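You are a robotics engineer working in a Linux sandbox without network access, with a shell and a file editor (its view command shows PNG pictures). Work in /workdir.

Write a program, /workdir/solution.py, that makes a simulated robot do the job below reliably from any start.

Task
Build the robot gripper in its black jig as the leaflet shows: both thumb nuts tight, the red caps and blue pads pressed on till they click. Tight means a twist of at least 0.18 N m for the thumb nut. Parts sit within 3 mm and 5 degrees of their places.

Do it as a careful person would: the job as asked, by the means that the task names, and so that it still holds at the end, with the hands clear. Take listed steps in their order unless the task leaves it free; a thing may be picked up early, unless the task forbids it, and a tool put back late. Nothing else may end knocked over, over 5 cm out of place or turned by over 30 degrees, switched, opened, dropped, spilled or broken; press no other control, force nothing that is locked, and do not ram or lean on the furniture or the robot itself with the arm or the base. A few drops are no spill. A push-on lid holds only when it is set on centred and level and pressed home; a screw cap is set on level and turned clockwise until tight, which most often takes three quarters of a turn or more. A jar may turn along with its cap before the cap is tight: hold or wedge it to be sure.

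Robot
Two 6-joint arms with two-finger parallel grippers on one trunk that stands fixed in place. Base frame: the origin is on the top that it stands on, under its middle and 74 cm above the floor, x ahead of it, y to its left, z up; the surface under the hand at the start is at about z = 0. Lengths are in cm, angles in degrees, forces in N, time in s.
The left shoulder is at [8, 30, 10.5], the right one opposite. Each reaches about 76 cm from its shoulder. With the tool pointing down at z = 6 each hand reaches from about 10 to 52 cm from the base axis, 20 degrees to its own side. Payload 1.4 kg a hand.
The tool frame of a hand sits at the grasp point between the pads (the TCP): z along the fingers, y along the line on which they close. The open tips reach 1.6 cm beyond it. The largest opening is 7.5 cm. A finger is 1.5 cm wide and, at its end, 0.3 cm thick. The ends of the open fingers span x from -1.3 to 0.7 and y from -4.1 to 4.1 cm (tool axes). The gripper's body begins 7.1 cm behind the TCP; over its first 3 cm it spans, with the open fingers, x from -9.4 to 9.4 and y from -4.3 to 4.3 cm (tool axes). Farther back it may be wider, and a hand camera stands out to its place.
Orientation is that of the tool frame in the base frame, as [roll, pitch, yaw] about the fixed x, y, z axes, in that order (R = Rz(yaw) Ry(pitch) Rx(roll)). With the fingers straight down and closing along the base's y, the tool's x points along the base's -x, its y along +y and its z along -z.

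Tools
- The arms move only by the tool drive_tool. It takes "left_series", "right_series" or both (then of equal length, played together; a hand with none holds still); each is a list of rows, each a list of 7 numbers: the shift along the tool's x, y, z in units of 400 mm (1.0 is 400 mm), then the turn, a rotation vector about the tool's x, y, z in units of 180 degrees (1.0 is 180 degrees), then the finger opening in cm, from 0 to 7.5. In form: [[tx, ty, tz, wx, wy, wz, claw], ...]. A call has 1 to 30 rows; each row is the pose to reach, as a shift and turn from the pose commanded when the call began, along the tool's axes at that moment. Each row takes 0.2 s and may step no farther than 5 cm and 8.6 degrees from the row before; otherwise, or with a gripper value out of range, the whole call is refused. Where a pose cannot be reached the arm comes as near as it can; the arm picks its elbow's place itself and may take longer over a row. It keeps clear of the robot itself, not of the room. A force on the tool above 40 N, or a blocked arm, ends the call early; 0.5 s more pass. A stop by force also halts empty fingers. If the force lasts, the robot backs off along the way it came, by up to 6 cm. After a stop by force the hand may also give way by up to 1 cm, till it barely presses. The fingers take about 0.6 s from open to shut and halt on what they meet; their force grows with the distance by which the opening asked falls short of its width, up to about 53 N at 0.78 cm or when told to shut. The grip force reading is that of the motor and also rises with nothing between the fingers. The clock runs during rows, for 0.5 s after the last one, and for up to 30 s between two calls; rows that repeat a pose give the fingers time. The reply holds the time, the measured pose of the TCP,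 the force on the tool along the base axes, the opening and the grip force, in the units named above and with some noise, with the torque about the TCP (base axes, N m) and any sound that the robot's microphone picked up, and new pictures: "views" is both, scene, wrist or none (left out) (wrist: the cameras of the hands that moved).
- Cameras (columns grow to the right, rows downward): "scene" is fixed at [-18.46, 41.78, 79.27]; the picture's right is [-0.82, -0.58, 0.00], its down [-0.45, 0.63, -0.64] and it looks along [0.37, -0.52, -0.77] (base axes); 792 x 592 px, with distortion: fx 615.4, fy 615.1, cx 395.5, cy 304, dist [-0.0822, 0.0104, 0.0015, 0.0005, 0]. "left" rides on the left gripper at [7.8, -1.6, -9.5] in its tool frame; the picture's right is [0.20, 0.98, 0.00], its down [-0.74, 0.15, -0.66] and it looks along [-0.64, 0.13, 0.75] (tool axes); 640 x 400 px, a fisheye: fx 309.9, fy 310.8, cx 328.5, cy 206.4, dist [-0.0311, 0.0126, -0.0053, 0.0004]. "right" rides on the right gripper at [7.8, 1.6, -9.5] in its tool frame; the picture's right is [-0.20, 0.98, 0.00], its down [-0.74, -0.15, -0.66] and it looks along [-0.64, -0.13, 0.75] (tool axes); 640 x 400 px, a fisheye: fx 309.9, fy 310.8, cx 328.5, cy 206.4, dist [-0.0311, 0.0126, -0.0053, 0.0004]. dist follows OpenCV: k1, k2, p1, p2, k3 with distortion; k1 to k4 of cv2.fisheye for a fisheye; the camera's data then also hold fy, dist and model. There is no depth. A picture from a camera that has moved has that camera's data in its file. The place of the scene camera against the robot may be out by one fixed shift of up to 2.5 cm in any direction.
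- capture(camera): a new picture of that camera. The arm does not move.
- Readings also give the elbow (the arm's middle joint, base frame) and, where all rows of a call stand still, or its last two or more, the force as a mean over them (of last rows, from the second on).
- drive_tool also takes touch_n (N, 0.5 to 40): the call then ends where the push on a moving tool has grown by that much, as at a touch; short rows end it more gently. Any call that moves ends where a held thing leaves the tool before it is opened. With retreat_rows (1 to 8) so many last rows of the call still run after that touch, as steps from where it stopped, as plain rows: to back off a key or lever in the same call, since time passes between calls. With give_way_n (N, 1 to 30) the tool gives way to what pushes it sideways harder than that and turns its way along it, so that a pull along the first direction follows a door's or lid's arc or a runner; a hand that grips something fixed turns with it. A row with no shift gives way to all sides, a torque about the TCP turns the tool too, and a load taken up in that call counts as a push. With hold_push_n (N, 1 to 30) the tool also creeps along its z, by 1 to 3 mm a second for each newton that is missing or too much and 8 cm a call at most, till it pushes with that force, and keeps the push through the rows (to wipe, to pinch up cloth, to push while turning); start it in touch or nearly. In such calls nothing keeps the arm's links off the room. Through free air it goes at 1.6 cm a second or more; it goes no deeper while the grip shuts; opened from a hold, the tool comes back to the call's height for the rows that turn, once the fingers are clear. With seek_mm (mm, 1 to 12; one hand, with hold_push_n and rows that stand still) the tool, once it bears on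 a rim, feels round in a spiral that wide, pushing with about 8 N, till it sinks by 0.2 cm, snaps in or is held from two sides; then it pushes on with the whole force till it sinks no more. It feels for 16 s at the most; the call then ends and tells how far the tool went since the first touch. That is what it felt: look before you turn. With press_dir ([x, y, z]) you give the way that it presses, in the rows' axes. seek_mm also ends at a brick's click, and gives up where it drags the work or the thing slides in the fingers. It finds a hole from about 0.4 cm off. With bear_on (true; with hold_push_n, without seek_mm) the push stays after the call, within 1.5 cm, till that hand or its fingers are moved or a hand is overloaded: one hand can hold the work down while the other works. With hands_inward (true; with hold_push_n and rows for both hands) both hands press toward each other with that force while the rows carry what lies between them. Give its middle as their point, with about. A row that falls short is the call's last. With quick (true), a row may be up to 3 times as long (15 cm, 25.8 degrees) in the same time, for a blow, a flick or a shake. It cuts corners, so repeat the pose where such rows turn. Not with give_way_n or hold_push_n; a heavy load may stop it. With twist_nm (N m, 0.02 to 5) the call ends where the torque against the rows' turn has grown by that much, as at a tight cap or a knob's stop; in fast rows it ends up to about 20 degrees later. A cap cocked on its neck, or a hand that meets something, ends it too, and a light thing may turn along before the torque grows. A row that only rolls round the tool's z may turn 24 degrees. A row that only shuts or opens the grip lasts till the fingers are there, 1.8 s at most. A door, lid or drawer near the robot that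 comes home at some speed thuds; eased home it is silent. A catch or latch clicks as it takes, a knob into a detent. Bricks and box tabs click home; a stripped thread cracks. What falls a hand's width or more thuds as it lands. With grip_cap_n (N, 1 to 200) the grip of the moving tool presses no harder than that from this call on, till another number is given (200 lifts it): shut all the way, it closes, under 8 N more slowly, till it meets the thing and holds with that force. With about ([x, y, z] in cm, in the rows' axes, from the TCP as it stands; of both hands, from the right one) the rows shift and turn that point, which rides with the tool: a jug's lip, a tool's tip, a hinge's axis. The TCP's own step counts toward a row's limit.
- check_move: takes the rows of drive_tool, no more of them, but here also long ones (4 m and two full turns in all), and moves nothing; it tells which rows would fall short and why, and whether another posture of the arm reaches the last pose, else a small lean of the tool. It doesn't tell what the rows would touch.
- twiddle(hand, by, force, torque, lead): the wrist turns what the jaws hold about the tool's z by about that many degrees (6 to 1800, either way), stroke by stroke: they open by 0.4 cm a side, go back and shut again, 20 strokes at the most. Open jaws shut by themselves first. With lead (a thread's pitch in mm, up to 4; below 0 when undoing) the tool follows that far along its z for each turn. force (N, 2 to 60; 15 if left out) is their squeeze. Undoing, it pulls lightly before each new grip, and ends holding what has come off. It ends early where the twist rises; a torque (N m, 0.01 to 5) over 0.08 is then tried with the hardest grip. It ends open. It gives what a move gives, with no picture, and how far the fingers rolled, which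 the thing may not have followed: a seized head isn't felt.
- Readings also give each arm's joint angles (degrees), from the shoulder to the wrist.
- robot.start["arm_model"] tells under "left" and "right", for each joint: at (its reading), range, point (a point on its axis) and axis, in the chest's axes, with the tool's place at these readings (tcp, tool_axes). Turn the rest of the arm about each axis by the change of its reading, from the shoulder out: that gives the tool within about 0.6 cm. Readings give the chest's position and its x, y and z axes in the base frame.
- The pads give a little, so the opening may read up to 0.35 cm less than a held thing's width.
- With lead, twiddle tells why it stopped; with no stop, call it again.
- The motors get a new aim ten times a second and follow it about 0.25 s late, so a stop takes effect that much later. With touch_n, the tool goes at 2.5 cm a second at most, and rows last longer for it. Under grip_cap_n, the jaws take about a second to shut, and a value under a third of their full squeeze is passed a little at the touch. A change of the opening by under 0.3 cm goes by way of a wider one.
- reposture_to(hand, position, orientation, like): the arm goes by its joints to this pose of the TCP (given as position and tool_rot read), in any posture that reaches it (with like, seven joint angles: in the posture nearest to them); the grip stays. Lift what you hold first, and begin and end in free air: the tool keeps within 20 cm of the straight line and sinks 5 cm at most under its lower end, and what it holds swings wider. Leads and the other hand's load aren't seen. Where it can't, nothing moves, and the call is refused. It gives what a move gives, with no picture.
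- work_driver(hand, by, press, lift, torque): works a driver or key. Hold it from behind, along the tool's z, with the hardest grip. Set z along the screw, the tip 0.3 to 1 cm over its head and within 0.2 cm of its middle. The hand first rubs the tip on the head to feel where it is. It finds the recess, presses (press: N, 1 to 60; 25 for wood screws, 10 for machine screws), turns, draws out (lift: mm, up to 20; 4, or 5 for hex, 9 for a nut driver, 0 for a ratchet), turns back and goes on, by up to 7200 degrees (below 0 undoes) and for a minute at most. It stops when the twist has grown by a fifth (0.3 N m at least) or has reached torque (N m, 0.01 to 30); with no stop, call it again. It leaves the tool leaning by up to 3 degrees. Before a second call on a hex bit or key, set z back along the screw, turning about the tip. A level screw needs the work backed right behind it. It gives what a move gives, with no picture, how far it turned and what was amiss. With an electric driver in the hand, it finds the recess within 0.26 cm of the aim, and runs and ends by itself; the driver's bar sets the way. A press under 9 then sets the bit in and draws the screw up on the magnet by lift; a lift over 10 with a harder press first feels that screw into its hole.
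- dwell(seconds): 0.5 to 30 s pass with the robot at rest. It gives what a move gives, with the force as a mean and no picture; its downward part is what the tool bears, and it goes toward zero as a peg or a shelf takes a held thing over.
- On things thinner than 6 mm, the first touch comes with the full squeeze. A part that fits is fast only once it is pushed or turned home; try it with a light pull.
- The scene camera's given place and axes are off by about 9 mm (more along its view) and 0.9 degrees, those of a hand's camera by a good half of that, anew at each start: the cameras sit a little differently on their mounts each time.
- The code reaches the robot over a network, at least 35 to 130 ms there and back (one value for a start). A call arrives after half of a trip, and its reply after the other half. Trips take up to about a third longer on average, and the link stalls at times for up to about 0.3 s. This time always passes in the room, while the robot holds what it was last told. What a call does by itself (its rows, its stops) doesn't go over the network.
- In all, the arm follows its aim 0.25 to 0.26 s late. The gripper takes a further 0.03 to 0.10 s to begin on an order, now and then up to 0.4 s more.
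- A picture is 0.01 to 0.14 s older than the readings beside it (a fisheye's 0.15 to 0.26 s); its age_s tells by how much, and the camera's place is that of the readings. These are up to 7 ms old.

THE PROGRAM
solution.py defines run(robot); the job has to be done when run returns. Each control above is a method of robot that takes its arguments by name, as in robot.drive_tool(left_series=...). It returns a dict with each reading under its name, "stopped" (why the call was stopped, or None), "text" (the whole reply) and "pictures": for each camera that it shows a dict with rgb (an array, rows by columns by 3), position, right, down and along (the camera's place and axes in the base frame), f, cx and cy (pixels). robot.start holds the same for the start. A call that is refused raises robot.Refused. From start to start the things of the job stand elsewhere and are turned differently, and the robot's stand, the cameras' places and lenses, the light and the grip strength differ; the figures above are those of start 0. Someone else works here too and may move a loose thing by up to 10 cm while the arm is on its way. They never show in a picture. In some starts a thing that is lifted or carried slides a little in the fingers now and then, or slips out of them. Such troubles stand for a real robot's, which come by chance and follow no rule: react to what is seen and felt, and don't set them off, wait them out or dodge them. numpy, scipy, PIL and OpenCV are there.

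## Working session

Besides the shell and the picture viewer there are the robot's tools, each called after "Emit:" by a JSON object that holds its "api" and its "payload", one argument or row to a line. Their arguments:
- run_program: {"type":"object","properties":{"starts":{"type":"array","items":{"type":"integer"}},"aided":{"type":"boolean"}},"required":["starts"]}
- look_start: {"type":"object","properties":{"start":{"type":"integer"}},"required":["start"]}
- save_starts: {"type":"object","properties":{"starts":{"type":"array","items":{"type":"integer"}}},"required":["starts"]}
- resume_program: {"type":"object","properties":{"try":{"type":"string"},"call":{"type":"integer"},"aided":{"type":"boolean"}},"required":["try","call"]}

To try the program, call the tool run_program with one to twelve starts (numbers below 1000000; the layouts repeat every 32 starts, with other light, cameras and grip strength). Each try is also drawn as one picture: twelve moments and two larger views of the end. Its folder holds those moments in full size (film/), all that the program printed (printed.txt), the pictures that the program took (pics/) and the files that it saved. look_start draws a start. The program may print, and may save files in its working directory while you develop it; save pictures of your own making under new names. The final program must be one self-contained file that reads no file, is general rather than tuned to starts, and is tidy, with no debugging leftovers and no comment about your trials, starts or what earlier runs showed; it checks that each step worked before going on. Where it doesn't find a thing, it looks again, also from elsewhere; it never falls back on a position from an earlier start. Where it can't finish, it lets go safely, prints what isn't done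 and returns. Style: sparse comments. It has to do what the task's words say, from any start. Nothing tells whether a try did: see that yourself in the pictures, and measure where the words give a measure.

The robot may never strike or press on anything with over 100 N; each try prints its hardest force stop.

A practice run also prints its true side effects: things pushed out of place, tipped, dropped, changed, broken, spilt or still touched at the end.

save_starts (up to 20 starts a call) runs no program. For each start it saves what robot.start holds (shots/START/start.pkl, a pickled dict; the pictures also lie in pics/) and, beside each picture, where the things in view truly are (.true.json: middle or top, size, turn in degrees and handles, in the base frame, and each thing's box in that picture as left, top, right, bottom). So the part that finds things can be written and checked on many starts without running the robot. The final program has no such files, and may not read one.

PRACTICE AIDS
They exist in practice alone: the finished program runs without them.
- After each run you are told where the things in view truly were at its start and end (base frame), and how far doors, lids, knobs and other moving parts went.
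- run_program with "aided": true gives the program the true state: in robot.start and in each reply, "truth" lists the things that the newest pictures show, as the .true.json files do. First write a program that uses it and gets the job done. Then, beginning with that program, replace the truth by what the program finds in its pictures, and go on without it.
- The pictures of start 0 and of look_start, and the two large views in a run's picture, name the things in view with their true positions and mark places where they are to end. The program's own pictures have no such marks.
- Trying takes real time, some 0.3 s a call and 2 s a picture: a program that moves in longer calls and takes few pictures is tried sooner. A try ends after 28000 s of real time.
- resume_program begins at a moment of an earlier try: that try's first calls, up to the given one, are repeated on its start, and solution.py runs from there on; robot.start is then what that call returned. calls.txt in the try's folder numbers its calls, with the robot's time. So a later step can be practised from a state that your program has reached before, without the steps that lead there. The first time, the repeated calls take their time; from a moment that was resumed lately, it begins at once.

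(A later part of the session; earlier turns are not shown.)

Emit:
{"api": "run_program", "payload": {
  "starts": [320,321,322,323,324,325,326,327,328,329,330,331]
}}

```text
start 320: the program ran to its end; ended at 1404 s after 712 calls; force stops 0; side effects: none; picture: runs/031_start320/film.png
truly, at the start (base frame, cm): gripper palm middle [9.4, 13.1, 2.1], turned 44.0 degrees; left gripper finger middle [26.4, 23.7, 1.7], turned 3.0 degrees; right gripper finger middle [39.2, 14.1, 1.7], turned 82.0 degrees; pivot pin middle [32.9, -21.0, 2.1], turned -89.0 degrees; finger link middle [41.7, -19.3, 0.5], turned -41.0 degrees; pivot pin middle [32.9, -24.6, 2.1], turned -89.0 degrees; finger link middle [48.0, -30.5, 0.5], turned 68.0 degrees; pivot pin middle [33.0, -28.2, 2.1], turned -89.0 degrees; finger link middle [12.6, -20.8, 0.5], turned -104.0 degrees; pivot pin middle [33.0, -31.8, 2.1], turned -89.0 degrees; finger link middle [20.8, -35.2, 0.5], turned -111.0 degrees; palm cover middle [26.6, 5.0, 0.4], turned 176.0 degrees; thumb nut middle [14.0, 25.3, 0.8], turned 161.0 degrees; finger pad middle [24.0, -51.0, 1.0], turned -54.0 degrees; pin cap middle [25.7, -43.9, 0.7], turned -43.0 degrees; pin cap middle [29.8, -38.9, 0.7], turned 17.0 degrees
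truly, at the end (base frame, cm): gripper palm middle [22.2, -9.0, 2.9], turned -91.0 degrees; left gripper finger middle [32.7, -3.7, 2.5], turned -90.0 degrees; right gripper finger middle [32.7, -14.2, 2.5], turned -90.0 degrees; pivot pin middle [23.0, -4.3, 2.8], turned -57.0 degrees; finger link middle [27.0, -6.3, 2.7], turned -69.0 degrees; pivot pin middle [22.9, -13.7, 2.8], turned -11.0 degrees; finger link middle [25.8, -3.2, 2.7], turned 111.0 degrees; pivot pin middle [24.1, -7.4, 2.8], turned -30.0 degrees; finger link middle [27.0, -11.7, 2.7], turned -110.0 degrees; pivot pin middle [24.1, -10.6, 2.8], turned -33.0 degrees; finger link middle [25.8, -14.8, 2.7], turned -110.0 degrees; palm cover middle [22.7, -9.0, 3.6], turned -91.0 degrees; thumb nut middle [21.2, -6.1, 4.7], turned 155.0 degrees; finger pad middle [35.9, -12.7, 2.4], turned -90.0 degrees; pin cap middle [29.9, -12.7, 3.9], turned 2.0 degrees; pin cap middle [29.9, -5.2, 3.9], turned 62.0 degrees
DONE mem 212 calls 712 cpu 118 real 1738 sim 1404.3

start 321: the program ran to its end; ended at 1318 s after 642 calls; force stops 0; side effects: none; picture: runs/031_start321/film.png
truly, at the start (base frame, cm): gripper palm middle [25.7, -5.0, 2.1], turned -87.0 degrees; left gripper finger middle [45.4, -1.2, 1.7], turned -137.0 degrees; right gripper finger middle [8.4, -12.9, 1.7], turned -128.0 degrees; pivot pin middle [34.4, -39.5, 2.1], turned -78.0 degrees; finger link middle [17.5, -13.2, 0.5], turned -4.0 degrees; pivot pin middle [35.1, -43.0, 2.1], turned -78.0 degrees; finger link middle [47.4, -13.7, 0.5], turned -127.0 degrees; pivot pin middle [35.9, -46.5, 2.1], turned -78.0 degrees; finger link middle [44.2, -42.1, 0.5], turned 127.0 degrees; pivot pin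 middle [36.7, -50.0, 2.1], turned -78.0 degrees; finger link middle [18.9, -38.1, 0.5], turned -146.0 degrees; palm cover middle [18.0, 13.7, 0.4], turned 100.0 degrees; thumb nut middle [34.2, -7.1, 0.8], turned -11.0 degrees; finger pad middle [44.7, -50.2, 1.0], turned -164.0 degrees; pin cap middle [25.4, -49.3, 0.7], turned -177.0 degrees; pin cap middle [29.7, -57.7, 0.7], turned 114.0 degrees
truly, at the end (base frame, cm): gripper palm middle [27.2, -24.0, 2.9], turned -91.0 degrees; left gripper finger middle [37.7, -18.7, 2.5], turned -90.0 degrees; right gripper finger middle [37.7, -29.3, 2.5], turned -90.0 degrees; finger link middle [32.0, -26.7, 2.7], turned -109.0 degrees; finger link middle [30.8, -18.3, 2.7], turned 111.0 degrees; finger link middle [32.1, -21.4, 2.7], turned 111.0 degrees; pivot pin middle [27.9, -19.3, 2.8], turned -81.0 degrees; finger link middle [30.8, -29.8, 2.7], turned -109.0 degrees; palm cover middle [27.6, -24.1, 3.6], turned -91.0 degrees; thumb nut middle [26.2, -26.9, 4.7], turned -171.0 degrees; finger pad middle [40.9, -27.7, 2.4], turned -89.0 degrees; pin cap middle [34.9, -27.8, 3.9], turned -116.0 degrees; pin cap middle [35.0, -20.3, 3.9], turned -171.0 degrees; thumb nut middle [26.2, -21.1, 4.7], turned 14.0 degrees; finger pad middle [40.9, -20.3, 2.4], turned 90.0 degrees; pin cap middle [33.8, -17.2, 3.9], turned -155.0 degrees
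DONE mem 195 calls 642 cpu 130 real 1700 sim 1317.8

start 322: the program ran to its end; ended at 1392 s after 735 calls; force stops 0; side effects: none; picture: runs/031_start322/film.png
truly, at the start (base frame, cm): gripper palm middle [24.2, -7.0, 2.1], turned -172.0 degrees; left gripper finger middle [52.0, 4.7, 1.7], turned 157.0 degrees; right gripper finger middle [25.7, 10.4, 1.7], turned 151.0 degrees; pivot pin middle [36.6, -36.1, 2.1], turned -93.0 degrees; finger link middle [39.4, -59.8, 0.5], turned -46.0 degrees; pivot pin middle [36.4, -39.7, 2.1], turned -93.0 degrees; finger link middle [20.6, -33.5, 0.5], turned -10.0 degrees; pivot pin middle [36.2, -43.2, 2.1], turned -93.0 degrees; finger link middle [9.6, -53.7, 0.5], turned 61.0 degrees; pivot pin middle [36.0, -46.8, 2.1], turned -93.0 degrees; finger link middle [23.7, -52.2, 0.5], turned 168.0 degrees; palm cover middle [38.9, 3.1, 0.4], turned 52.0 degrees; thumb nut middle [36.2, 15.3, 0.8], turned 38.0 degrees; finger pad middle [14.7, -40.2, 1.0], turned -165.0 degrees; pin cap middle [44.7, -47.1, 0.7], turned -145.0 degrees; pin cap middle [50.6, -57.1, 0.7], turned -44.0 degrees
truly, at the end (base frame, cm): gripper palm middle [27.2, -24.0, 2.9], turned -91.0 degrees; left gripper finger middle [37.7, -18.7, 2.5], turned -90.0 degrees; right gripper finger middle [37.7, -29.3, 2.5], turned -90.0 degrees; finger link middle [30.8, -29.8, 2.7], turned 70.0 degrees; finger link middle [30.8, -18.3, 2.7], turned 110.0 degrees; finger link middle [32.0, -26.7, 2.7], turned 70.0 degrees; finger link middle [32.1, -21.4, 2.7], turned -70.0 degrees; palm cover middle [27.6, -24.1, 3.6], turned -91.0 degrees; thumb nut middle [26.2, -21.1, 4.7], turned -60.0 degrees; finger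 pad middle [40.9, -20.3, 2.4], turned -90.0 degrees; pin cap middle [35.0, -20.3, 3.9], turned -100.0 degrees; pin cap middle [33.8, -17.2, 3.9], turned 16.0 degrees; thumb nut middle [26.2, -26.9, 4.7], turned -79.0 degrees; finger pad middle [40.9, -27.8, 2.4], turned -90.0 degrees; pin cap middle [33.7, -30.9, 3.9], turned -11.0 degrees; pin cap middle [34.9, -27.8, 3.9], turned -169.0 degrees
DONE mem 198 calls 735 cpu 118 real 1779 sim 1391.6

start 323: the program ran to its end; ended at 1372 s after 678 calls; force stops 0; side effects: none; picture: runs/031_start323/film.png
truly, at the start (base frame, cm): gripper palm middle [22.5, 42.0, 2.1], turned 29.0 degrees; left gripper finger middle [44.8, 40.9, 1.7], turned -169.0 degrees; right gripper finger middle [18.6, 20.8, 1.7], turned -88.0 degrees; pivot pin middle [35.8, -7.6, 2.1], turned -69.0 degrees; finger link middle [12.2, -16.4, 0.5], turned -64.0 degrees; pivot pin middle [37.1, -11.0, 2.1], turned -69.0 degrees; finger link middle [46.1, 5.3, 0.5], turned 11.0 degrees; pivot pin middle [38.3, -14.3, 2.1], turned -69.0 degrees; finger link middle [13.1, -4.9, 0.5], turned 105.0 degrees; pivot pin middle [39.6, -17.7, 2.1], turned -69.0 degrees; finger link middle [31.6, -29.2, 0.5], turned -107.0 degrees; palm cover middle [36.9, 43.1, 0.4], turned -87.0 degrees; thumb nut middle [41.4, 27.1, 0.8], turned 163.0 degrees; finger pad middle [51.4, -14.3, 1.0], turned -76.0 degrees; pin cap middle [49.8, -9.9, 0.7], turned 56.0 degrees; pin cap middle [36.6, 20.6, 0.7], turned 1.0 degrees
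truly, at the end (base frame, cm): gripper palm middle [27.2, 6.0, 2.9], turned -91.0 degrees; left gripper finger middle [37.7, 11.3, 2.5], turned -90.0 degrees; right gripper finger middle [37.7, 0.8, 2.5], turned -90.0 degrees; pivot pin middle [28.0, 10.7, 2.8], turned -59.0 degrees; finger link middle [30.9, 11.8, 2.7], turned 110.0 degrees; pivot pin middle [27.9, 1.3, 2.8], turned -42.0 degrees; finger link middle [30.8, 0.3, 2.7], turned 70.0 degrees; pivot pin middle [29.1, 4.4, 2.8], turned 124.0 degrees; finger link middle [32.0, 8.7, 2.7], turned 109.0 degrees; finger link middle [32.0, 3.4, 2.7], turned 70.0 degrees; palm cover middle [27.6, 6.1, 3.6], turned -91.0 degrees; thumb nut middle [26.2, 8.9, 4.7], turned -64.0 degrees; finger pad middle [40.9, 9.7, 2.4], turned -90.0 degrees; pin cap middle [33.8, 12.8, 3.9], turned 86.0 degrees; pin cap middle [34.9, 2.3, 3.9], turned 136.0 degrees; thumb nut middle [26.2, 3.1, 4.7], turned -6.0 degrees
DONE mem 281 calls 678 cpu 116 real 1672 sim 1371.7

start 324: the program ran to its end; ended at 1418 s after 755 calls; force stops 0; side effects: none; picture: runs/031_start324/film.png
truly, at the start (base frame, cm): gripper palm middle [16.9, 19.1, 2.1], turned 105.0 degrees; left gripper finger middle [55.7, 33.4, 1.7], turned 131.0 degrees; right gripper finger middle [39.3, 14.9, 1.7], turned 81.0 degrees; pivot pin middle [29.1, -15.2, 2.1], turned -87.0 degrees; finger link middle [36.1, -45.0, 0.5], turned -157.0 degrees; pivot pin middle [29.3, -18.8, 2.1], turned -87.0 degrees; finger link middle [20.0, 3.8, 0.5], turned -6.0 degrees; pivot pin middle [29.5, -22.4, 2.1], turned -87.0 degrees; finger link middle [9.2, -10.1, 0.5], turned -86.0 degrees; pivot pin middle [29.7, -26.0, 2.1],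 turned -87.0 degrees; finger link middle [48.5, -21.3, 0.5], turned -165.0 degrees; palm cover middle [24.4, 36.4, 0.4], turned 92.0 degrees; thumb nut middle [24.3, 22.5, 0.8], turned 22.0 degrees; finger pad middle [40.8, -17.6, 1.0], turned -99.0 degrees; pin cap middle [45.8, -3.2, 0.7], turned 63.0 degrees; pin cap middle [39.7, -31.3, 0.7], turned 41.0 degrees
truly, at the end (base frame, cm): gripper palm middle [27.2, -4.0, 2.9], turned -91.0 degrees; left gripper finger middle [37.7, 1.3, 2.5], turned -90.0 degrees; right gripper finger middle [37.7, -9.2, 2.5], turned -90.0 degrees; finger link middle [30.8, -9.8, 2.7], turned -110.0 degrees; finger link middle [32.0, -1.3, 2.7], turned 110.0 degrees; finger link middle [32.0, -6.7, 2.7], turned -110.0 degrees; finger link middle [30.8, 1.8, 2.7], turned 110.0 degrees; palm cover middle [27.6, -4.0, 3.6], turned -91.0 degrees; thumb nut middle [26.2, -1.1, 4.7], turned 13.0 degrees; finger pad middle [40.9, -7.7, 2.4], turned -90.0 degrees; pin cap middle [33.8, 2.9, 3.9], turned 108.0 degrees; pin cap middle [34.9, -7.7, 3.9], turned 71.0 degrees; thumb nut middle [26.2, -6.9, 4.7], turned 117.0 degrees; finger pad middle [40.9, -0.3, 2.4], turned 90.0 degrees; pin cap middle [34.9, -0.3, 3.9], turned -46.0 degrees; pin cap middle [33.7, -10.8, 3.9], turned 142.0 degrees
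DONE mem 248 calls 755 cpu 130 real 1702 sim 1418.0

start 325: the program ran to its end; ended at 1327 s after 679 calls; force stops 0; side effects: none; picture: runs/031_start325/film.png
truly, at the start (base frame, cm): gripper palm middle [15.1, -8.2, 2.1], turned -157.0 degrees; left gripper finger middle [35.6, 11.1, 1.7], turned -50.0 degrees; right gripper finger middle [56.1, 9.5, 1.7], turned 136.0 degrees; pivot pin middle [37.2, -41.7, 2.1], turned -94.0 degrees; finger link middle [16.8, -23.3, 0.5], turned 158.0 degrees; pivot pin middle [37.0, -45.3, 2.1], turned -94.0 degrees; finger link middle [26.4, -36.5, 0.5], turned -48.0 degrees; pivot pin middle [36.8, -48.9, 2.1], turned -94.0 degrees; finger link middle [53.3, -58.9, 0.5], turned 85.0 degrees; pivot pin middle [36.5, -52.5, 2.1], turned -94.0 degrees; finger link middle [14.5, -54.9, 0.5], turned 58.0 degrees; palm cover middle [15.0, 12.0, 0.4], turned -68.0 degrees; thumb nut middle [48.1, -6.2, 0.8], turned 139.0 degrees; finger pad middle [17.0, -44.9, 1.0], turned -131.0 degrees; pin cap middle [37.8, -36.0, 0.7], turned 7.0 degrees; pin cap middle [48.6, -44.2, 0.7], turned -110.0 degrees
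truly, at the end (base frame, cm): gripper palm middle [27.2, -24.0, 2.9], turned -90.0 degrees; left gripper finger middle [37.7, -18.7, 2.5], turned -90.0 degrees; right gripper finger middle [37.7, -29.3, 2.5], turned -89.0 degrees; pivot pin middle [29.1, -25.6, 2.8], turned 91.0 degrees; finger link middle [30.8, -18.2, 2.7], turned 110.0 degrees; pivot pin middle [29.2, -22.4, 2.8], turned -88.0 degrees; finger link middle [32.1, -21.3, 2.7], turned -70.0 degrees; pivot pin middle [27.9, -28.7, 2.8], turned -180.0 degrees; finger link middle [30.8, -29.8, 2.7], turned 70.0 degrees; finger link middle [32.0, -26.7, 2.7], turned 70.0 degrees; palm cover middle [27.7, -24.0, 3.6], turned -90.0 degrees; thumb nut middle [26.2, -21.1, 4.7], turned 20.0 degrees; finger pad middle [40.9, -20.3, 2.4], turned -91.0 degrees; pin cap middle [35.0, -27.7, 3.9], turned -141.0 degrees; pin cap middle [33.8, -17.2, 3.9], turned -80.0 degrees; thumb nut middle [26.2, -26.9, 4.7], turned 82.0 degrees
DONE mem 194 calls 679 cpu 108 real 1715 sim 1327.5

start 326: the program ran to its end; ended at 1402 s after 719 calls; force stops 0; side effects: none; picture: runs/031_start326/film.png
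truly, at the start (base frame, cm): gripper palm middle [22.7, 8.6, 2.1], turned -96.0 degrees; left gripper finger middle [46.3, 3.9, 1.7], turned -162.0 degrees; right gripper finger middle [47.4, 28.7, 1.7], turned -175.0 degrees; pivot pin middle [41.8, -26.5, 2.1], turned -111.0 degrees; finger link middle [50.9, -34.0, 0.5], turned -111.0 degrees; pivot pin middle [40.5, -29.9, 2.1], turned -111.0 degrees; finger link middle [32.8, -41.9, 0.5], turned 171.0 degrees; pivot pin middle [39.2, -33.3, 2.1], turned -111.0 degrees; finger link middle [26.0, -25.8, 0.5], turned 75.0 degrees; pivot pin middle [37.9, -36.6, 2.1], turned -111.0 degrees; finger link middle [51.7, -41.7, 0.5], turned 90.0 degrees; palm cover middle [34.4, 17.8, 0.4], turned 159.0 degrees; thumb nut middle [10.5, 14.8, 0.8], turned -115.0 degrees; finger pad middle [19.5, -39.7, 1.0], turned 161.0 degrees; pin cap middle [49.3, -7.0, 0.7], turned 170.0 degrees; pin cap middle [43.1, -19.4, 0.7], turned 89.0 degrees
truly, at the end (base frame, cm): gripper palm middle [27.2, -9.0, 2.9], turned -91.0 degrees; left gripper finger middle [37.7, -3.7, 2.5], turned -90.0 degrees; right gripper finger middle [37.7, -14.3, 2.5], turned -90.0 degrees; pivot pin middle [28.0, -4.3, 2.8], turned -80.0 degrees; finger link middle [30.9, -3.2, 2.7], turned -69.0 degrees; pivot pin middle [27.9, -13.8, 2.8], turned -56.0 degrees; finger link middle [32.0, -11.7, 2.7], turned -109.0 degrees; pivot pin middle [29.1, -7.5, 2.8], turned -46.0 degrees; finger link middle [32.0, -6.4, 2.7], turned 111.0 degrees; pivot pin middle [29.1, -10.7, 2.8], turned -45.0 degrees; finger link middle [30.8, -14.8, 2.7], turned 71.0 degrees; palm cover middle [27.7, -9.1, 3.6], turned -90.0 degrees; thumb nut middle [26.2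, -6.1, 4.7], turned -30.0 degrees; finger pad middle [40.9, -12.7, 2.4], turned 90.0 degrees; pin cap middle [33.8, -2.2, 3.9], turned 169.0 degrees; pin cap middle [35.0, -5.3, 3.9], turned -46.0 degrees
DONE mem 264 calls 719 cpu 126 real 1751 sim 1402.1

start 327: the program ran to its end; ended at 1464 s after 774 calls; force stops 0; side effects: none; picture: runs/031_start327/film.png
truly, at the start (base frame, cm): gripper palm middle [7.6, -12.8, 2.1], turned 79.0 degrees; left gripper finger middle [56.5, 4.3, 1.7], turned -101.0 degrees; right gripper finger middle [38.4, -18.4, 1.7], turned -45.0 degrees; pivot pin middle [37.2, -45.1, 2.1], turned -91.0 degrees; finger link middle [15.8, -68.7, 0.5], turned -70.0 degrees; pivot pin middle [37.2, -48.7, 2.1], turned -91.0 degrees; finger link middle [21.9, -49.0, 0.5], turned 91.0 degrees; pivot pin middle [37.2, -52.3, 2.1], turned -91.0 degrees; finger link middle [31.6, -68.7, 0.5], turned -27.0 degrees; pivot pin middle [37.1, -55.9, 2.1], turned -91.0 degrees; finger link middle [12.5, -36.6, 0.5], turned 83.0 degrees; palm cover middle [25.7, 6.9, 0.4], turned 22.0 degrees; thumb nut middle [41.6, -7.8, 0.8], turned 41.0 degrees; finger pad middle [60.2, -59.5, 1.0], turned 68.0 degrees; pin cap middle [48.4, -54.0, 0.7], turned 53.0 degrees; pin cap middle [47.6, -57.7, 0.7], turned 41.0 degrees
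truly, at the end (base frame, cm): gripper palm middle [27.2, -34.0, 2.9], turned -91.0 degrees; left gripper finger middle [37.7, -28.7, 2.5], turned -90.0 degrees; right gripper finger middle [37.7, -39.3, 2.5], turned -90.0 degrees; finger link middle [32.0, -31.4, 2.7], turned -70.0 degrees; finger link middle [32.0, -36.7, 2.7], turned 70.0 degrees; finger link middle [30.8, -39.8, 2.7], turned 71.0 degrees; pivot pin middle [27.9, -29.3, 2.8], turned 103.0 degrees; finger link middle [30.8, -28.3, 2.7], turned 110.0 degrees; palm cover middle [27.6, -34.1, 3.6], turned -90.0 degrees; thumb nut middle [26.2, -36.9, 4.7], turned 86.0 degrees; finger pad middle [40.9, -30.3, 2.4], turned 90.0 degrees; pin cap middle [33.8, -27.2, 3.9], turned 113.0 degrees; pin cap middle [33.7, -40.8, 3.9], turned 71.0 degrees; thumb nut middle [26.2, -31.1, 4.7], turned -110.0 degrees; finger pad middle [40.9, -37.7, 2.4], turned -90.0 degrees; pin cap middle [34.9, -37.7, 3.9], turned 30.0 degrees
DONE mem 245 calls 774 cpu 125 real 1760 sim 1464.2

start 328: the program ran to its end; ended at 1375 s after 727 calls; force stops 0; side effects: none; picture: runs/031_start328/film.png
truly, at the start (base frame, cm): gripper palm middle [23.6, -15.0, 2.1], turned 7.0 degrees; left gripper finger middle [13.1, -40.2, 1.7], turned 0.0 degrees; right gripper finger middle [44.6, -23.5, 1.7], turned 174.0 degrees; pivot pin middle [37.5, -49.9, 2.1], turned -92.0 degrees; finger link middle [37.0, -14.8, 0.5], turned -151.0 degrees; pivot pin middle [37.4, -53.5, 2.1], turned -92.0 degrees; finger link middle [14.9, -55.4, 0.5], turned -11.0 degrees; pivot pin middle [37.3, -57.1, 2.1], turned -92.0 degrees; finger link middle [20.1, -67.3, 0.5], turned -52.0 degrees; pivot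 pin middle [37.2, -60.7, 2.1], turned -92.0 degrees; finger link middle [27.6, -56.3, 0.5], turned -59.0 degrees; palm cover middle [12.3, -0.7, 0.4], turned -35.0 degrees; thumb nut middle [46.6, -10.6, 0.8], turned -30.0 degrees; finger pad middle [43.6, -45.8, 1.0], turned -112.0 degrees; pin cap middle [35.9, -66.2, 0.7], turned 68.0 degrees; pin cap middle [52.4, -67.2, 0.7], turned -44.0 degrees
truly, at the end (base frame, cm): gripper palm middle [27.2, -34.0, 2.9], turned -91.0 degrees; left gripper finger middle [37.7, -28.7, 2.5], turned -90.0 degrees; right gripper finger middle [37.7, -39.3, 2.5], turned -90.0 degrees; pivot pin middle [29.1, -35.6, 2.8], turned -101.0 degrees; finger link middle [32.0, -31.3, 2.7], turned 110.0 degrees; finger link middle [32.0, -36.7, 2.7], turned 70.0 degrees; finger link middle [30.8, -28.2, 2.7], turned 109.0 degrees; pivot pin middle [28.0, -29.3, 2.8], turned 95.0 degrees; finger link middle [30.8, -39.8, 2.7], turned 70.0 degrees; palm cover middle [27.6, -33.9, 3.6], turned -91.0 degrees; thumb nut middle [26.2, -31.1, 4.7], turned -116.0 degrees; finger pad middle [40.9, -30.3, 2.4], turned -90.0 degrees; pin cap middle [34.9, -37.8, 3.9], turned 99.0 degrees; pin cap middle [33.8, -40.9, 3.9], turned -28.0 degrees; thumb nut middle [26.2, -36.9, 4.7], turned -143.0 degrees; finger pad middle [40.9, -37.7, 2.4], turned -89.0 degrees
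DONE mem 195 calls 727 cpu 114 real 1724 sim 1374.8

start 329: the program ran to its end; ended at 1390 s after 738 calls; force stops 0; side effects: none; picture: runs/031_start329/film.png
truly, at the start (base frame, cm): gripper palm middle [14.6, -2.1, 2.1], turned -151.0 degrees; left gripper finger middle [49.2, 26.6, 1.7], turned 82.0 degrees; right gripper finger middle [40.5, 13.8, 1.7], turned -107.0 degrees; pivot pin middle [34.1, -23.7, 2.1], turned -87.0 degrees; finger link middle [43.0, -29.4, 0.5], turned -70.0 degrees; pivot pin middle [34.3, -27.3, 2.1], turned -87.0 degrees; finger link middle [24.6, -20.2, 0.5], turned 170.0 degrees; pivot pin middle [34.6, -30.9, 2.1], turned -87.0 degrees; finger link middle [37.6, -18.4, 0.5], turned 74.0 degrees; pivot pin middle [34.8, -34.5, 2.1], turned -87.0 degrees; finger link middle [23.0, -37.2, 0.5], turned 76.0 degrees; palm cover middle [10.2, 12.8, 0.4], turned -77.0 degrees; thumb nut middle [43.5, 33.1, 0.8], turned 37.0 degrees; finger pad middle [19.2, -14.1, 1.0], turned -154.0 degrees; pin cap middle [20.2, 9.3, 0.7], turned 152.0 degrees; pin cap middle [51.2, -43.3, 0.7], turned -154.0 degrees
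truly, at the end (base frame, cm): gripper palm middle [27.2, -4.0, 2.9], turned -90.0 degrees; left gripper finger middle [37.7, 1.3, 2.5], turned -90.0 degrees; right gripper finger middle [37.7, -9.3, 2.5], turned -90.0 degrees; finger link middle [30.8, -9.8, 2.7], turned -110.0 degrees; pivot pin middle [29.1, -2.4, 2.8], turned 136.0 degrees; finger link middle [32.0, -6.7, 2.7], turned 70.0 degrees; finger link middle [32.0, -1.3, 2.7], turned 110.0 degrees; finger link middle [30.8, 1.8, 2.7], turned 110.0 degrees; palm cover middle [27.7, -3.9, 3.6], turned -91.0 degrees; thumb nut middle [26.2, -1.1, 4.7], turned -44.0 degrees; finger pad middle [40.9, -7.7, 2.4], turned 91.0 degrees; pin cap middle [35.0, -7.7, 3.9], turned 122.0 degrees; pin cap middle [34.9, -0.3, 3.9], turned -94.0 degrees; thumb nut middle [26.2, -6.9, 4.7], turned -123.0 degrees; finger pad middle [40.9, -0.3, 2.4], turned -90.0 degrees; pin cap middle [33.7, 2.9, 3.9], turned -20.0 degrees
DONE mem 303 calls 738 cpu 131 real 1725 sim 1390.0

start 330: the program ran to its end; ended at 1437 s after 757 calls; force stops 0; side effects: none; picture: runs/031_start330/film.png
truly, at the start (base frame, cm): gripper palm middle [23.6, 2.1, 2.1], turned -9.0 degrees; left gripper finger middle [8.7, 14.1, 1.7], turned -42.0 degrees; right gripper finger middle [-8.2, 20.6, 1.7], turned -121.0 degrees; pivot pin middle [32.6, 45.1, 2.1], turned 26.0 degrees; finger link middle [51.9, 30.8, 0.5], turned -25.0 degrees; pivot pin middle [35.8, 46.7, 2.1], turned 26.0 degrees; finger link middle [52.9, 57.4, 0.5], turned 129.0 degrees; pivot pin middle [39.1, 48.2, 2.1], turned 26.0 degrees; finger link middle [38.4, 71.5, 0.5], turned -92.0 degrees; pivot pin middle [42.3, 49.8, 2.1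], turned 26.0 degrees; finger link middle [39.9, 28.4, 0.5], turned -10.0 degrees; palm cover middle [-14.1, 3.8, 0.4], turned -12.0 degrees; thumb nut middle [3.5, 7.7, 0.8], turned 112.0 degrees; finger pad middle [46.7, 43.8, 1.0], turned 156.0 degrees; pin cap middle [16.6, 19.7, 0.7], turned -46.0 degrees; pin cap middle [32.3, 66.0, 0.7], turned 45.0 degrees
truly, at the end (base frame, cm): gripper palm middle [26.0, 29.1, 2.9], turned 44.0 degrees; left gripper finger middle [14.9, 32.8, 2.5], turned 45.0 degrees; right gripper finger middle [22.4, 40.3, 2.5], turned 45.0 degrees; finger link middle [20.7, 30.6, 2.7], turned 65.0 degrees; pivot pin middle [23.5, 29.4, 2.8], turned -78.0 degrees; finger link middle [27.6, 35.7, 2.7], turned 25.0 degrees; finger link middle [19.4, 27.6, 2.7], turned -115.0 degrees; pivot pin middle [22.2, 26.3, 2.8], turned 10.0 degrees; finger link middle [24.5, 34.4, 2.7], turned -155.0 degrees; palm cover middle [25.7, 29.4, 3.6], turned 44.0 degrees; thumb nut middle [24.6, 26.4, 4.7], turned 72.0 degrees; finger pad middle [13.7, 36.2, 2.4], turned -135.0 degrees; pin cap middle [26.2, 38.6, 3.9], turned -77.0 degrees; pin cap middle [17.9, 32.0, 3.9], turned 150.0 degrees; thumb nut middle [28.8, 30.4, 4.7], turned -81.0 degrees; finger pad middle [19.0, 41.5, 2.4], turned -135.0 degrees
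DONE mem 189 calls 757 cpu 115 real 1740 sim 1437.2

start 331: the program ran to its end; ended at 1425 s after 737 calls; force stops 0; side effects: none; picture: runs/031_start331/film.png
truly, at the start (base frame, cm): gripper palm middle [29.4, 5.1, 2.1], turned 16.0 degrees; left gripper finger middle [44.6, 34.3, 1.7], turned 119.0 degrees; right gripper finger middle [42.3, 7.0, 1.7], turned -169.0 degrees; pivot pin middle [34.1, -20.9, 2.1], turned -122.0 degrees; finger link middle [43.9, -27.2, 0.5], turned -92.0 degrees; pivot pin middle [32.2, -24.0, 2.1], turned -122.0 degrees; finger link middle [46.4, -15.9, 0.5], turned -15.0 degrees; pivot pin middle [30.3, -27.0, 2.1], turned -122.0 degrees; finger link middle [22.1, -47.9, 0.5], turned -157.0 degrees; pivot pin middle [28.4, -30.1, 2.1], turned -122.0 degrees; finger link middle [6.3, -11.8, 0.5], turned 48.0 degrees; palm cover middle [5.6, 14.9, 0.4], turned -72.0 degrees; thumb nut middle [41.9, 18.8, 0.8], turned 156.0 degrees; finger pad middle [24.2, -35.6, 1.0], turned -18.0 degrees; pin cap middle [40.4, -47.1, 0.7], turned 154.0 degrees; thumb nut middle [59.5, 21.1, 0.8], turned -152.0 degrees
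truly, at the end (base frame, cm): gripper palm middle [27.2, -9.0, 2.9], turned -90.0 degrees; left gripper finger middle [37.7, -3.7, 2.5], turned -90.0 degrees; right gripper finger middle [37.7, -14.3, 2.5], turned -90.0 degrees; pivot pin middle [27.9, -4.3, 2.8], turned -96.0 degrees; finger link middle [32.1, -6.3, 2.7], turned -70.0 degrees; pivot pin middle [27.9, -13.7, 2.8], turned -101.0 degrees; finger link middle [30.8, -14.8, 2.7], turned -110.0 degrees; pivot pin middle [29.1, -7.4, 2.8], turned -102.0 degrees; finger link middle [32.0, -11.6, 2.7], turned -110.0 degrees; pivot pin middle [29.1, -10.6, 2.8], turned -128.0 degrees; finger link middle [30.9, -3.2, 2.7], turned -70.0 degrees; palm cover middle [27.7, -9.0, 3.6], turned -90.0 degrees; thumb nut middle [26.2, -11.9, 4.7], turned 58.0 degrees; finger pad middle [40.9, -5.3, 2.4], turned 89.0 degrees; pin cap middle [35.0, -12.7, 3.9], turned -145.0 degrees; thumb nut middle [26.2, -6.1, 4.7], turned 127.0 degrees
DONE mem 304 calls 737 cpu 134 real 1785 sim 1425.2
```

```bash
cd /workdir && cat summ.py && python summ.py 031 | cut -c1-420 | head -70; cp -r src src_bak9
```

```text
# summ.py RUNPREFIX : compact view of the eventful lines
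import sys,glob,re
for d in sorted(glob.glob('/workdir/runs/%s*'%sys.argv[1])):
    try: L=open(d+'/dbg.txt').read().splitlines()
    except OSError: continue
    print('==',d.split('/')[-1],L[-1][:100])
    for l in L:
        pushes=re.findall(r' \d+/\d\.\d',l); snap='snap' in l
        ev=any(k in l for k in ('TROUBLE','LOST','stop','NOJIG','put down')) or len(pushes)>(2 if snap else 1) or l.count('held')>1 or l.count('check')>1
        if ev:
            l=re.sub(r' creep \[[^\]]*\]','c',l); l=re.sub(r' (jig|touch|width|pin) -?[\d.]+','',l); l=re.sub(r'\s+',' ',l).replace('[ ','[').replace(' ]',']')
            print(' ',l[:int(sys.argv[2]) if len(sys.argv)>2 else 330])
== 031_start320 RESULT DONE
   [stop out of reach]
   put down palm [-20. -21.] held 0.68 0.68 [-0.03 0.02 -0.81] left [-0.13 0.14 0.15 0.65 0.31 -0.02]
  link right p0 r0 s0 w1.6 [12. -16.] seen 0.71 0.79 held 0.44 0.76 [-0.12 0.23 -13.01] held 0.77 0.77 [0.05 -0.04 -0.27]c 4/0.0 [-0.08 0.02 -0.03] check 0.82 0.83 93 [0.04 -0.02 -0.49] @234
   put down link [37. 3.] held 0.77 0.77 [0.05 0.03 -0.03] left [-0.03 0.08 0.06 0.03 -0.02 -0.52]
   [stop stopped in row 21 (right hand): the torque grew by the amount asked; the commanded pose is now the measured on] 2255 nip [0.13 0.17 0.28 0.26 0.3 0.33 0.23 0.38 0.33 0.48 0.46] 2460 twist 0.46 height -0.16 0.76 0.36 @453
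   [stop stopped in row 21 (left hand): the torque grew by the amount asked; the commanded pose is now the measured one] 2255 nip [0.17 0.22 0.2 0.24 0.26 0.42 0.64] 2460 twist 0.42 height -0.01 0.80 0.80 @555
== 031_start321 RESULT DONE
   [stop stopped in row 27 (right hand): the held thing left the tool; the commanded pose is now the measured one]
   [LOST [-9.81 -3.87 0.] 11.680243978239016 0.0] TROUBLE the cover slipped out of the hand
   [stop stopped in row 21 (right hand): the torque grew by the amount asked; the commanded pose is now the measured on] 2255 nip [0.1 0.17 0.2 0.29 0.29 0.48 0.35 0.42 0.53] 2460 twist 0.42 height -0.06 0.79 0.47 @400
   [stop stopped in row 21 (right hand): the torque grew by the amount asked; the commanded pose is now the measured on] 2255 nip [0.15 0.26 0.16 0.3 0.39 0.39 0.71 0.59] 2460 twist 0.59 height -0.13 0.71 0.45 @494
== 031_start322 RESULT DONE
   put down left finger [-20. -16.] held 0.70 0.71 [-0.07 -0.04 -0.1] left [0.11 -0.16 0.03 -0.2 -0.06 -0.2]
   put down right finger [-27. -15.] held 0.71 0.71 [0.02 -0.01 0.03] left [0.1 -0.04 -0.01 -0.1 0.13 0.39]
  right finger right p0 r0 s0 w1.6 [-26. -12.] TROUBLE the right finger is not where it was
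   [stop stopped in row 21 (right hand): the torque grew by the amount asked; the commanded pose is now the measured on] 2255 nip [0.23 0.31 0.3 0.29 0.4 0.34 0.37 0.36 0.24 0.2 0.27 0.44 0.39 0.48 0.56] 2460 twist 0.48 height -0.15 0.77 0.45 @433
   [stop stopped in row 20 (right hand): the torque grew by the amount asked; the commanded pose is now the measured on] 2255 nip [0.19 0.35 0.28 0.33 0.38 0.43 0.45] 2460 twist 0.43 height -0.04 0.72 0.62 @539
  pad right p0 r0 s0 w3.0 [29. 10.] seen 0.73 0.82 TROUBLE the pad lies otherwise than was thought
   put down pad [19. -9.] held 0.83 0.85 [0.01 0.08 -0.53] left [0.08 0.03 -0.11 -0.04 -0.01 -0.13]
== 031_start323 RESULT DONE
  link right p0 r0 s0 w1.6 [22. -21.] TROUBLE the link is not where it was
   put down link [13. -21.] held 0.78 0.80 [0.02 0.04 -0.61] left [-0.03 0.05 -0.09 0.28 -0.07 0.15]
   [stop stopped in row 21 (left hand): the torque grew by the amount asked; the commanded pose is now the measured one] 2255 nip [0.19 0.25 0.24 0.39 0.33 0.48 0.57] 2460 twist 0.48 height -0.15 0.81 0.47 @428
   [stop stopped in row 20 (left hand): the torque grew by the amount asked; the commanded pose is now the measured one] 2255 nip [0.15 0.26 0.26 0.44 0.45] 2460 twist 0.44 height -0.03 0.79 0.80 @518
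== 031_start324 RESULT DONE
   put down palm [-20. -12.] held 0.67 0.67 [0.08 0.07 -0.66] left [0.05 0.14 0.06 0.16 -0.11 0.21]
  palm right p0 r0 s0 w5.0 [-20. -12.] seen 0.64 0.73 held 0.75 0.75 [0.04 0.1 -2.87]c 4/0.0 [0.01 -0.01 0.46] 3/0.5 [0.1 0.04 0.41] 12/0.0 [0.05 -0.01 0.36] 4/0.8 [0.14 0. 0.37] held 0.75 0.75 [-0.06 0.4 -0.15]cc 4/0.0 [-0.05 -0.01 0.04] check 0.76 0.76 303 [-0.02 -0. 0.09] @90
   put down left finger [-32. 8.] held 0.72 0.73 [-0.11 -0.12 0.01] left [0.02 0.01 -0.03 -0.13 0.29 0.15]
   put down right finger [-18. -5.] held 0.69 0.69 [0.03 -0.05 0.59] left [0.15 -0.13 0.11 -0.26 -0.42 -0.28]
  cover left p0 r0 s0 w5.0 [-40. -9.] seen 0.65 0.73 held 0.78 0.78 [0.05 -0.07 -0.27]cc 4/0.0 [0.19 0.1 1.6] 3/0.5 [0.14 -0.08 0.05] check 0.79 0.77 169 [0.12 -0.02 -0.31] @384
   [stop stopped in row 22 (left hand): the torque grew by the amount asked; the commanded pose is now the measured one] 2255 nip [0.17 0.19 0.24 0.27 0.41 0.43] 2460 twist 0.41 height -0.07 0.75 0.46 @480
   [stop stopped in row 20 (left hand): the torque grew by the amount asked; the commanded pose is now the measured one] 2255 nip [0.18 0.19 0.31 0.27 0.41 0.35 0.43 0.64] 2460 twist 0.43 height -0.09 0.79 0.44 @587
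== 031_start325 RESULT DONE
   put down right finger [-25. -11.] held 0.70 0.71 [0.01 0.06 1.88] left [-0.01 0.01 0.03 0.13 0.28 0.07]
   put down link [-14. -21.] held 0.78 0.78 [-0.01 0.09 -0.46] left [-0.11 0.04 -0.01 -0.31 -0.04 0.03]
  cover right p8 r0 s0 w5.0 [-36. -18.] TROUBLE the cover is not where it was
  cover right p22 r0 s0 w5.0 [-41. -20.] TROUBLE the cover is not where it was
  cover right p30 r0 s0 w5.0 [-44. -21.] seen 0.69 0.79 held 0.17 0.70 [-0.01 0.07 17.14] held 0.69 0.69 [0.01 -0.01 0.14]ccc 4/0.0 [-0.07 -0.03 0.02] check 0.76 0.76 98 [-0. 0.03 -0.03] @334
   [stop stopped in row 21 (right hand): the torque grew by the amount asked; the commanded pose is now the measured on] 2255 nip [0.14 0.14 0.23 0.3 0.29 0.33 0.49 0.38 0.33 0.32 0.44 0.48] 2460 twist 0.44 height -0.14 0.79 0.44 @425
   [stop stopped in row 21 (right hand): the torque grew by the amount asked; the commanded pose is now the measured on] 2255 nip [0.18 0.38 0.44 0.49] 2460
   [stop out of reach] twist 0.44 height -0.04 0.74 0.72 @520
  cap right p22 r0 s0 w1.5 [20. 15.] seen 0.73 0.82 held 0.83 0.84 [-0.03 0.02 0.06]c 4/0.0 [-0.02 0.07 0.74] 3/0.5 [0.06 0.02 0.1] 12/0.0 [0.08 -0.02 -0.05] heard: snap check 0.77 0.78 28 [-0.02 0.01 0.1] @678
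== 031_start326 RESULT DONE
  palm right p8 r0 s0 w5.0 [-18. -11.] seen 0.60 0.70 held 0.68 0.68 [0.09 0.21 0.11]c 4/0.0 [-0.02 -0. 0.34] 3/0.5 [0.09 -0.01 0.2] 12/0.0 [0.04 -0.09 0.18] check 0.68 0.68 286 [0.08 -0.02 0.03] @55
   put down right finger [-15. -13.] held 0.80 0.80 [-0.05 0. 0.5] left [-0.01 0.07 -0. 0.19 -0.11 -0.1]
   put down cover [-26. -6.] held 0.75 0.75 [0.08 -0.03 0.03] left [-0.03 0.05 0.02 0.09 0.09 0.25]
   [stop stopped in row 22 (right hand): the torque grew by the amount asked; the commanded pose is now the measured on] 2255 nip [0.18 0.16 0.24 0.24 0.43 0.51] 2460 twist 0.43 height -0.05 0.75 0.76 @461
   [stop stopped in row 21 (right hand): the torque grew by the amount asked; the commanded pose is now the measured on] 2255 nip [0.14 0.21 0.24 0.46 0.57] 2460 twist 0.46 height -0.01 0.79 0.45 @560
== 031_start327 RESULT DONE
   put down palm [-29. -12.] held 0.64 0.65 [-0.09 0.05 0.32] left [-0.1 0.13 0.17 -0.01 0.17 0.06]
   put down left finger [-29. -11.] held 0.72 0.72 [0. -0.01 0.62] left [-0.04 0.01 0.07 0.09 -0.09 -0.37]
   put down link [16. -12.] held 0.28 0.53 [0.04 0.49 -11.86] left [0. 0.22 -0.48 0.3 -0.13 -0.11]
  cover right p0 r0 s0 w5.0 [-41. -8.] TROUBLE the cover is not where it was
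  cover right p15 r0 s0 w5.0 [-47. -4.] seen 0.69 0.83 TROUBLE the cover lies otherwise than was thought
   [stop stopped in row 19 (right hand): the torque grew by the amount asked; the commanded pose is now the measured on] 2255 nip [0.2 0.27 0.22 0.36 0.32 0.47 0.45] 2460 twist 0.45 height -0.07 0.77 0.44 @497
   [stop stopped in row 20 (right hand): the torque grew by the amount asked; the commanded pose is now the measured on] 2255 nip [0.13 0.22 0.26 0.36 0.42 0.52] 2460 twist 0.42 height -0.08 0.79 0.45 @585
   put down pad [28. -9.] held 0.23 0.39 [0.18 0.11 -11.] left [0.33 0.11 1.14 0.21 -0.58 -0.17]
== 031_start328 RESULT DONE
   put down left finger [13. -9.] held 0.72 0.72 [-0.02 0.03 -0.19] left [-0.07 0.06 -0.13 -0.08 0.23 0.17]
  link right p0 r0 s0 w1.6 [-19. 4.] seen 0.70 0.79 held 0.80 0.80 [0.04 -0.04 -0.1]c 4/0.0 [0.02 0.01 0.23] 3/0.5 [0.07 -0.07 0.01] check 0.81 0.81 77 [0.03 -0.06 -0.54] @262
   [stop stopped in row 21 (right hand): the torque grew by the amount asked; the commanded pose is now the measured on] 2255 nip [0.16 0.22 0.25 0.26 0.31 0.4 0.4] 2460 twist 0.40 height -0.10 0.79 0.42 @426
  nut right p0 r0 s0 w2.5 [-23. 13.] TROUBLE the nut is not where it was
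  nut right p0 r0 s0 w2.5 [-25. 14.] TROUBLE the nut is not where it was
   [stop stopped in row 20 (right hand): the torque grew by the amount asked; the commanded pose is now the measured on] 2255 nip [0.25 0.2 0.24 0.32 0.36 0.61 0.54] 2460 twist 0.54 height 0.03 0.78 0.78 @528
  cap right p0 r0 s0 w1.5 [32. 3.] seen 0.75 0.83 held 0.80 0.81 [-0.05 -0.05 0.06]c 4/0.0 [-0. 0.07 0.61] 3/0.5 [0.08 0.04 0.01] 12/0.0 [0.04 -0.01 -0.13] heard: snap check 0.79 0.80 27 [0.03 -0. -0.04] @614
   put down cap [25. -6.] held 0.81 0.83 [-0.08 -0.02 0.14] left [0.65 -0.11 -0.06 -0.22 -1.78 -0.4]
== 031_start329 RESULT DONE
   put down left finger [-40. -2.] held 0.74 0.74 [-0.12 -0.04 -0.26] left [0.03 -0.12 0.13 -0.23 -0.23 0.25]
   [stop stopped in row 20 (right hand): the torque grew by the amount asked; the commanded pose is now the measured on] 2255 nip [0.28 0.2 0.4 0.24 0.27 0.42 0.45] 2460 twist 0.42 height -0.02 0.75 0.74 @464
```

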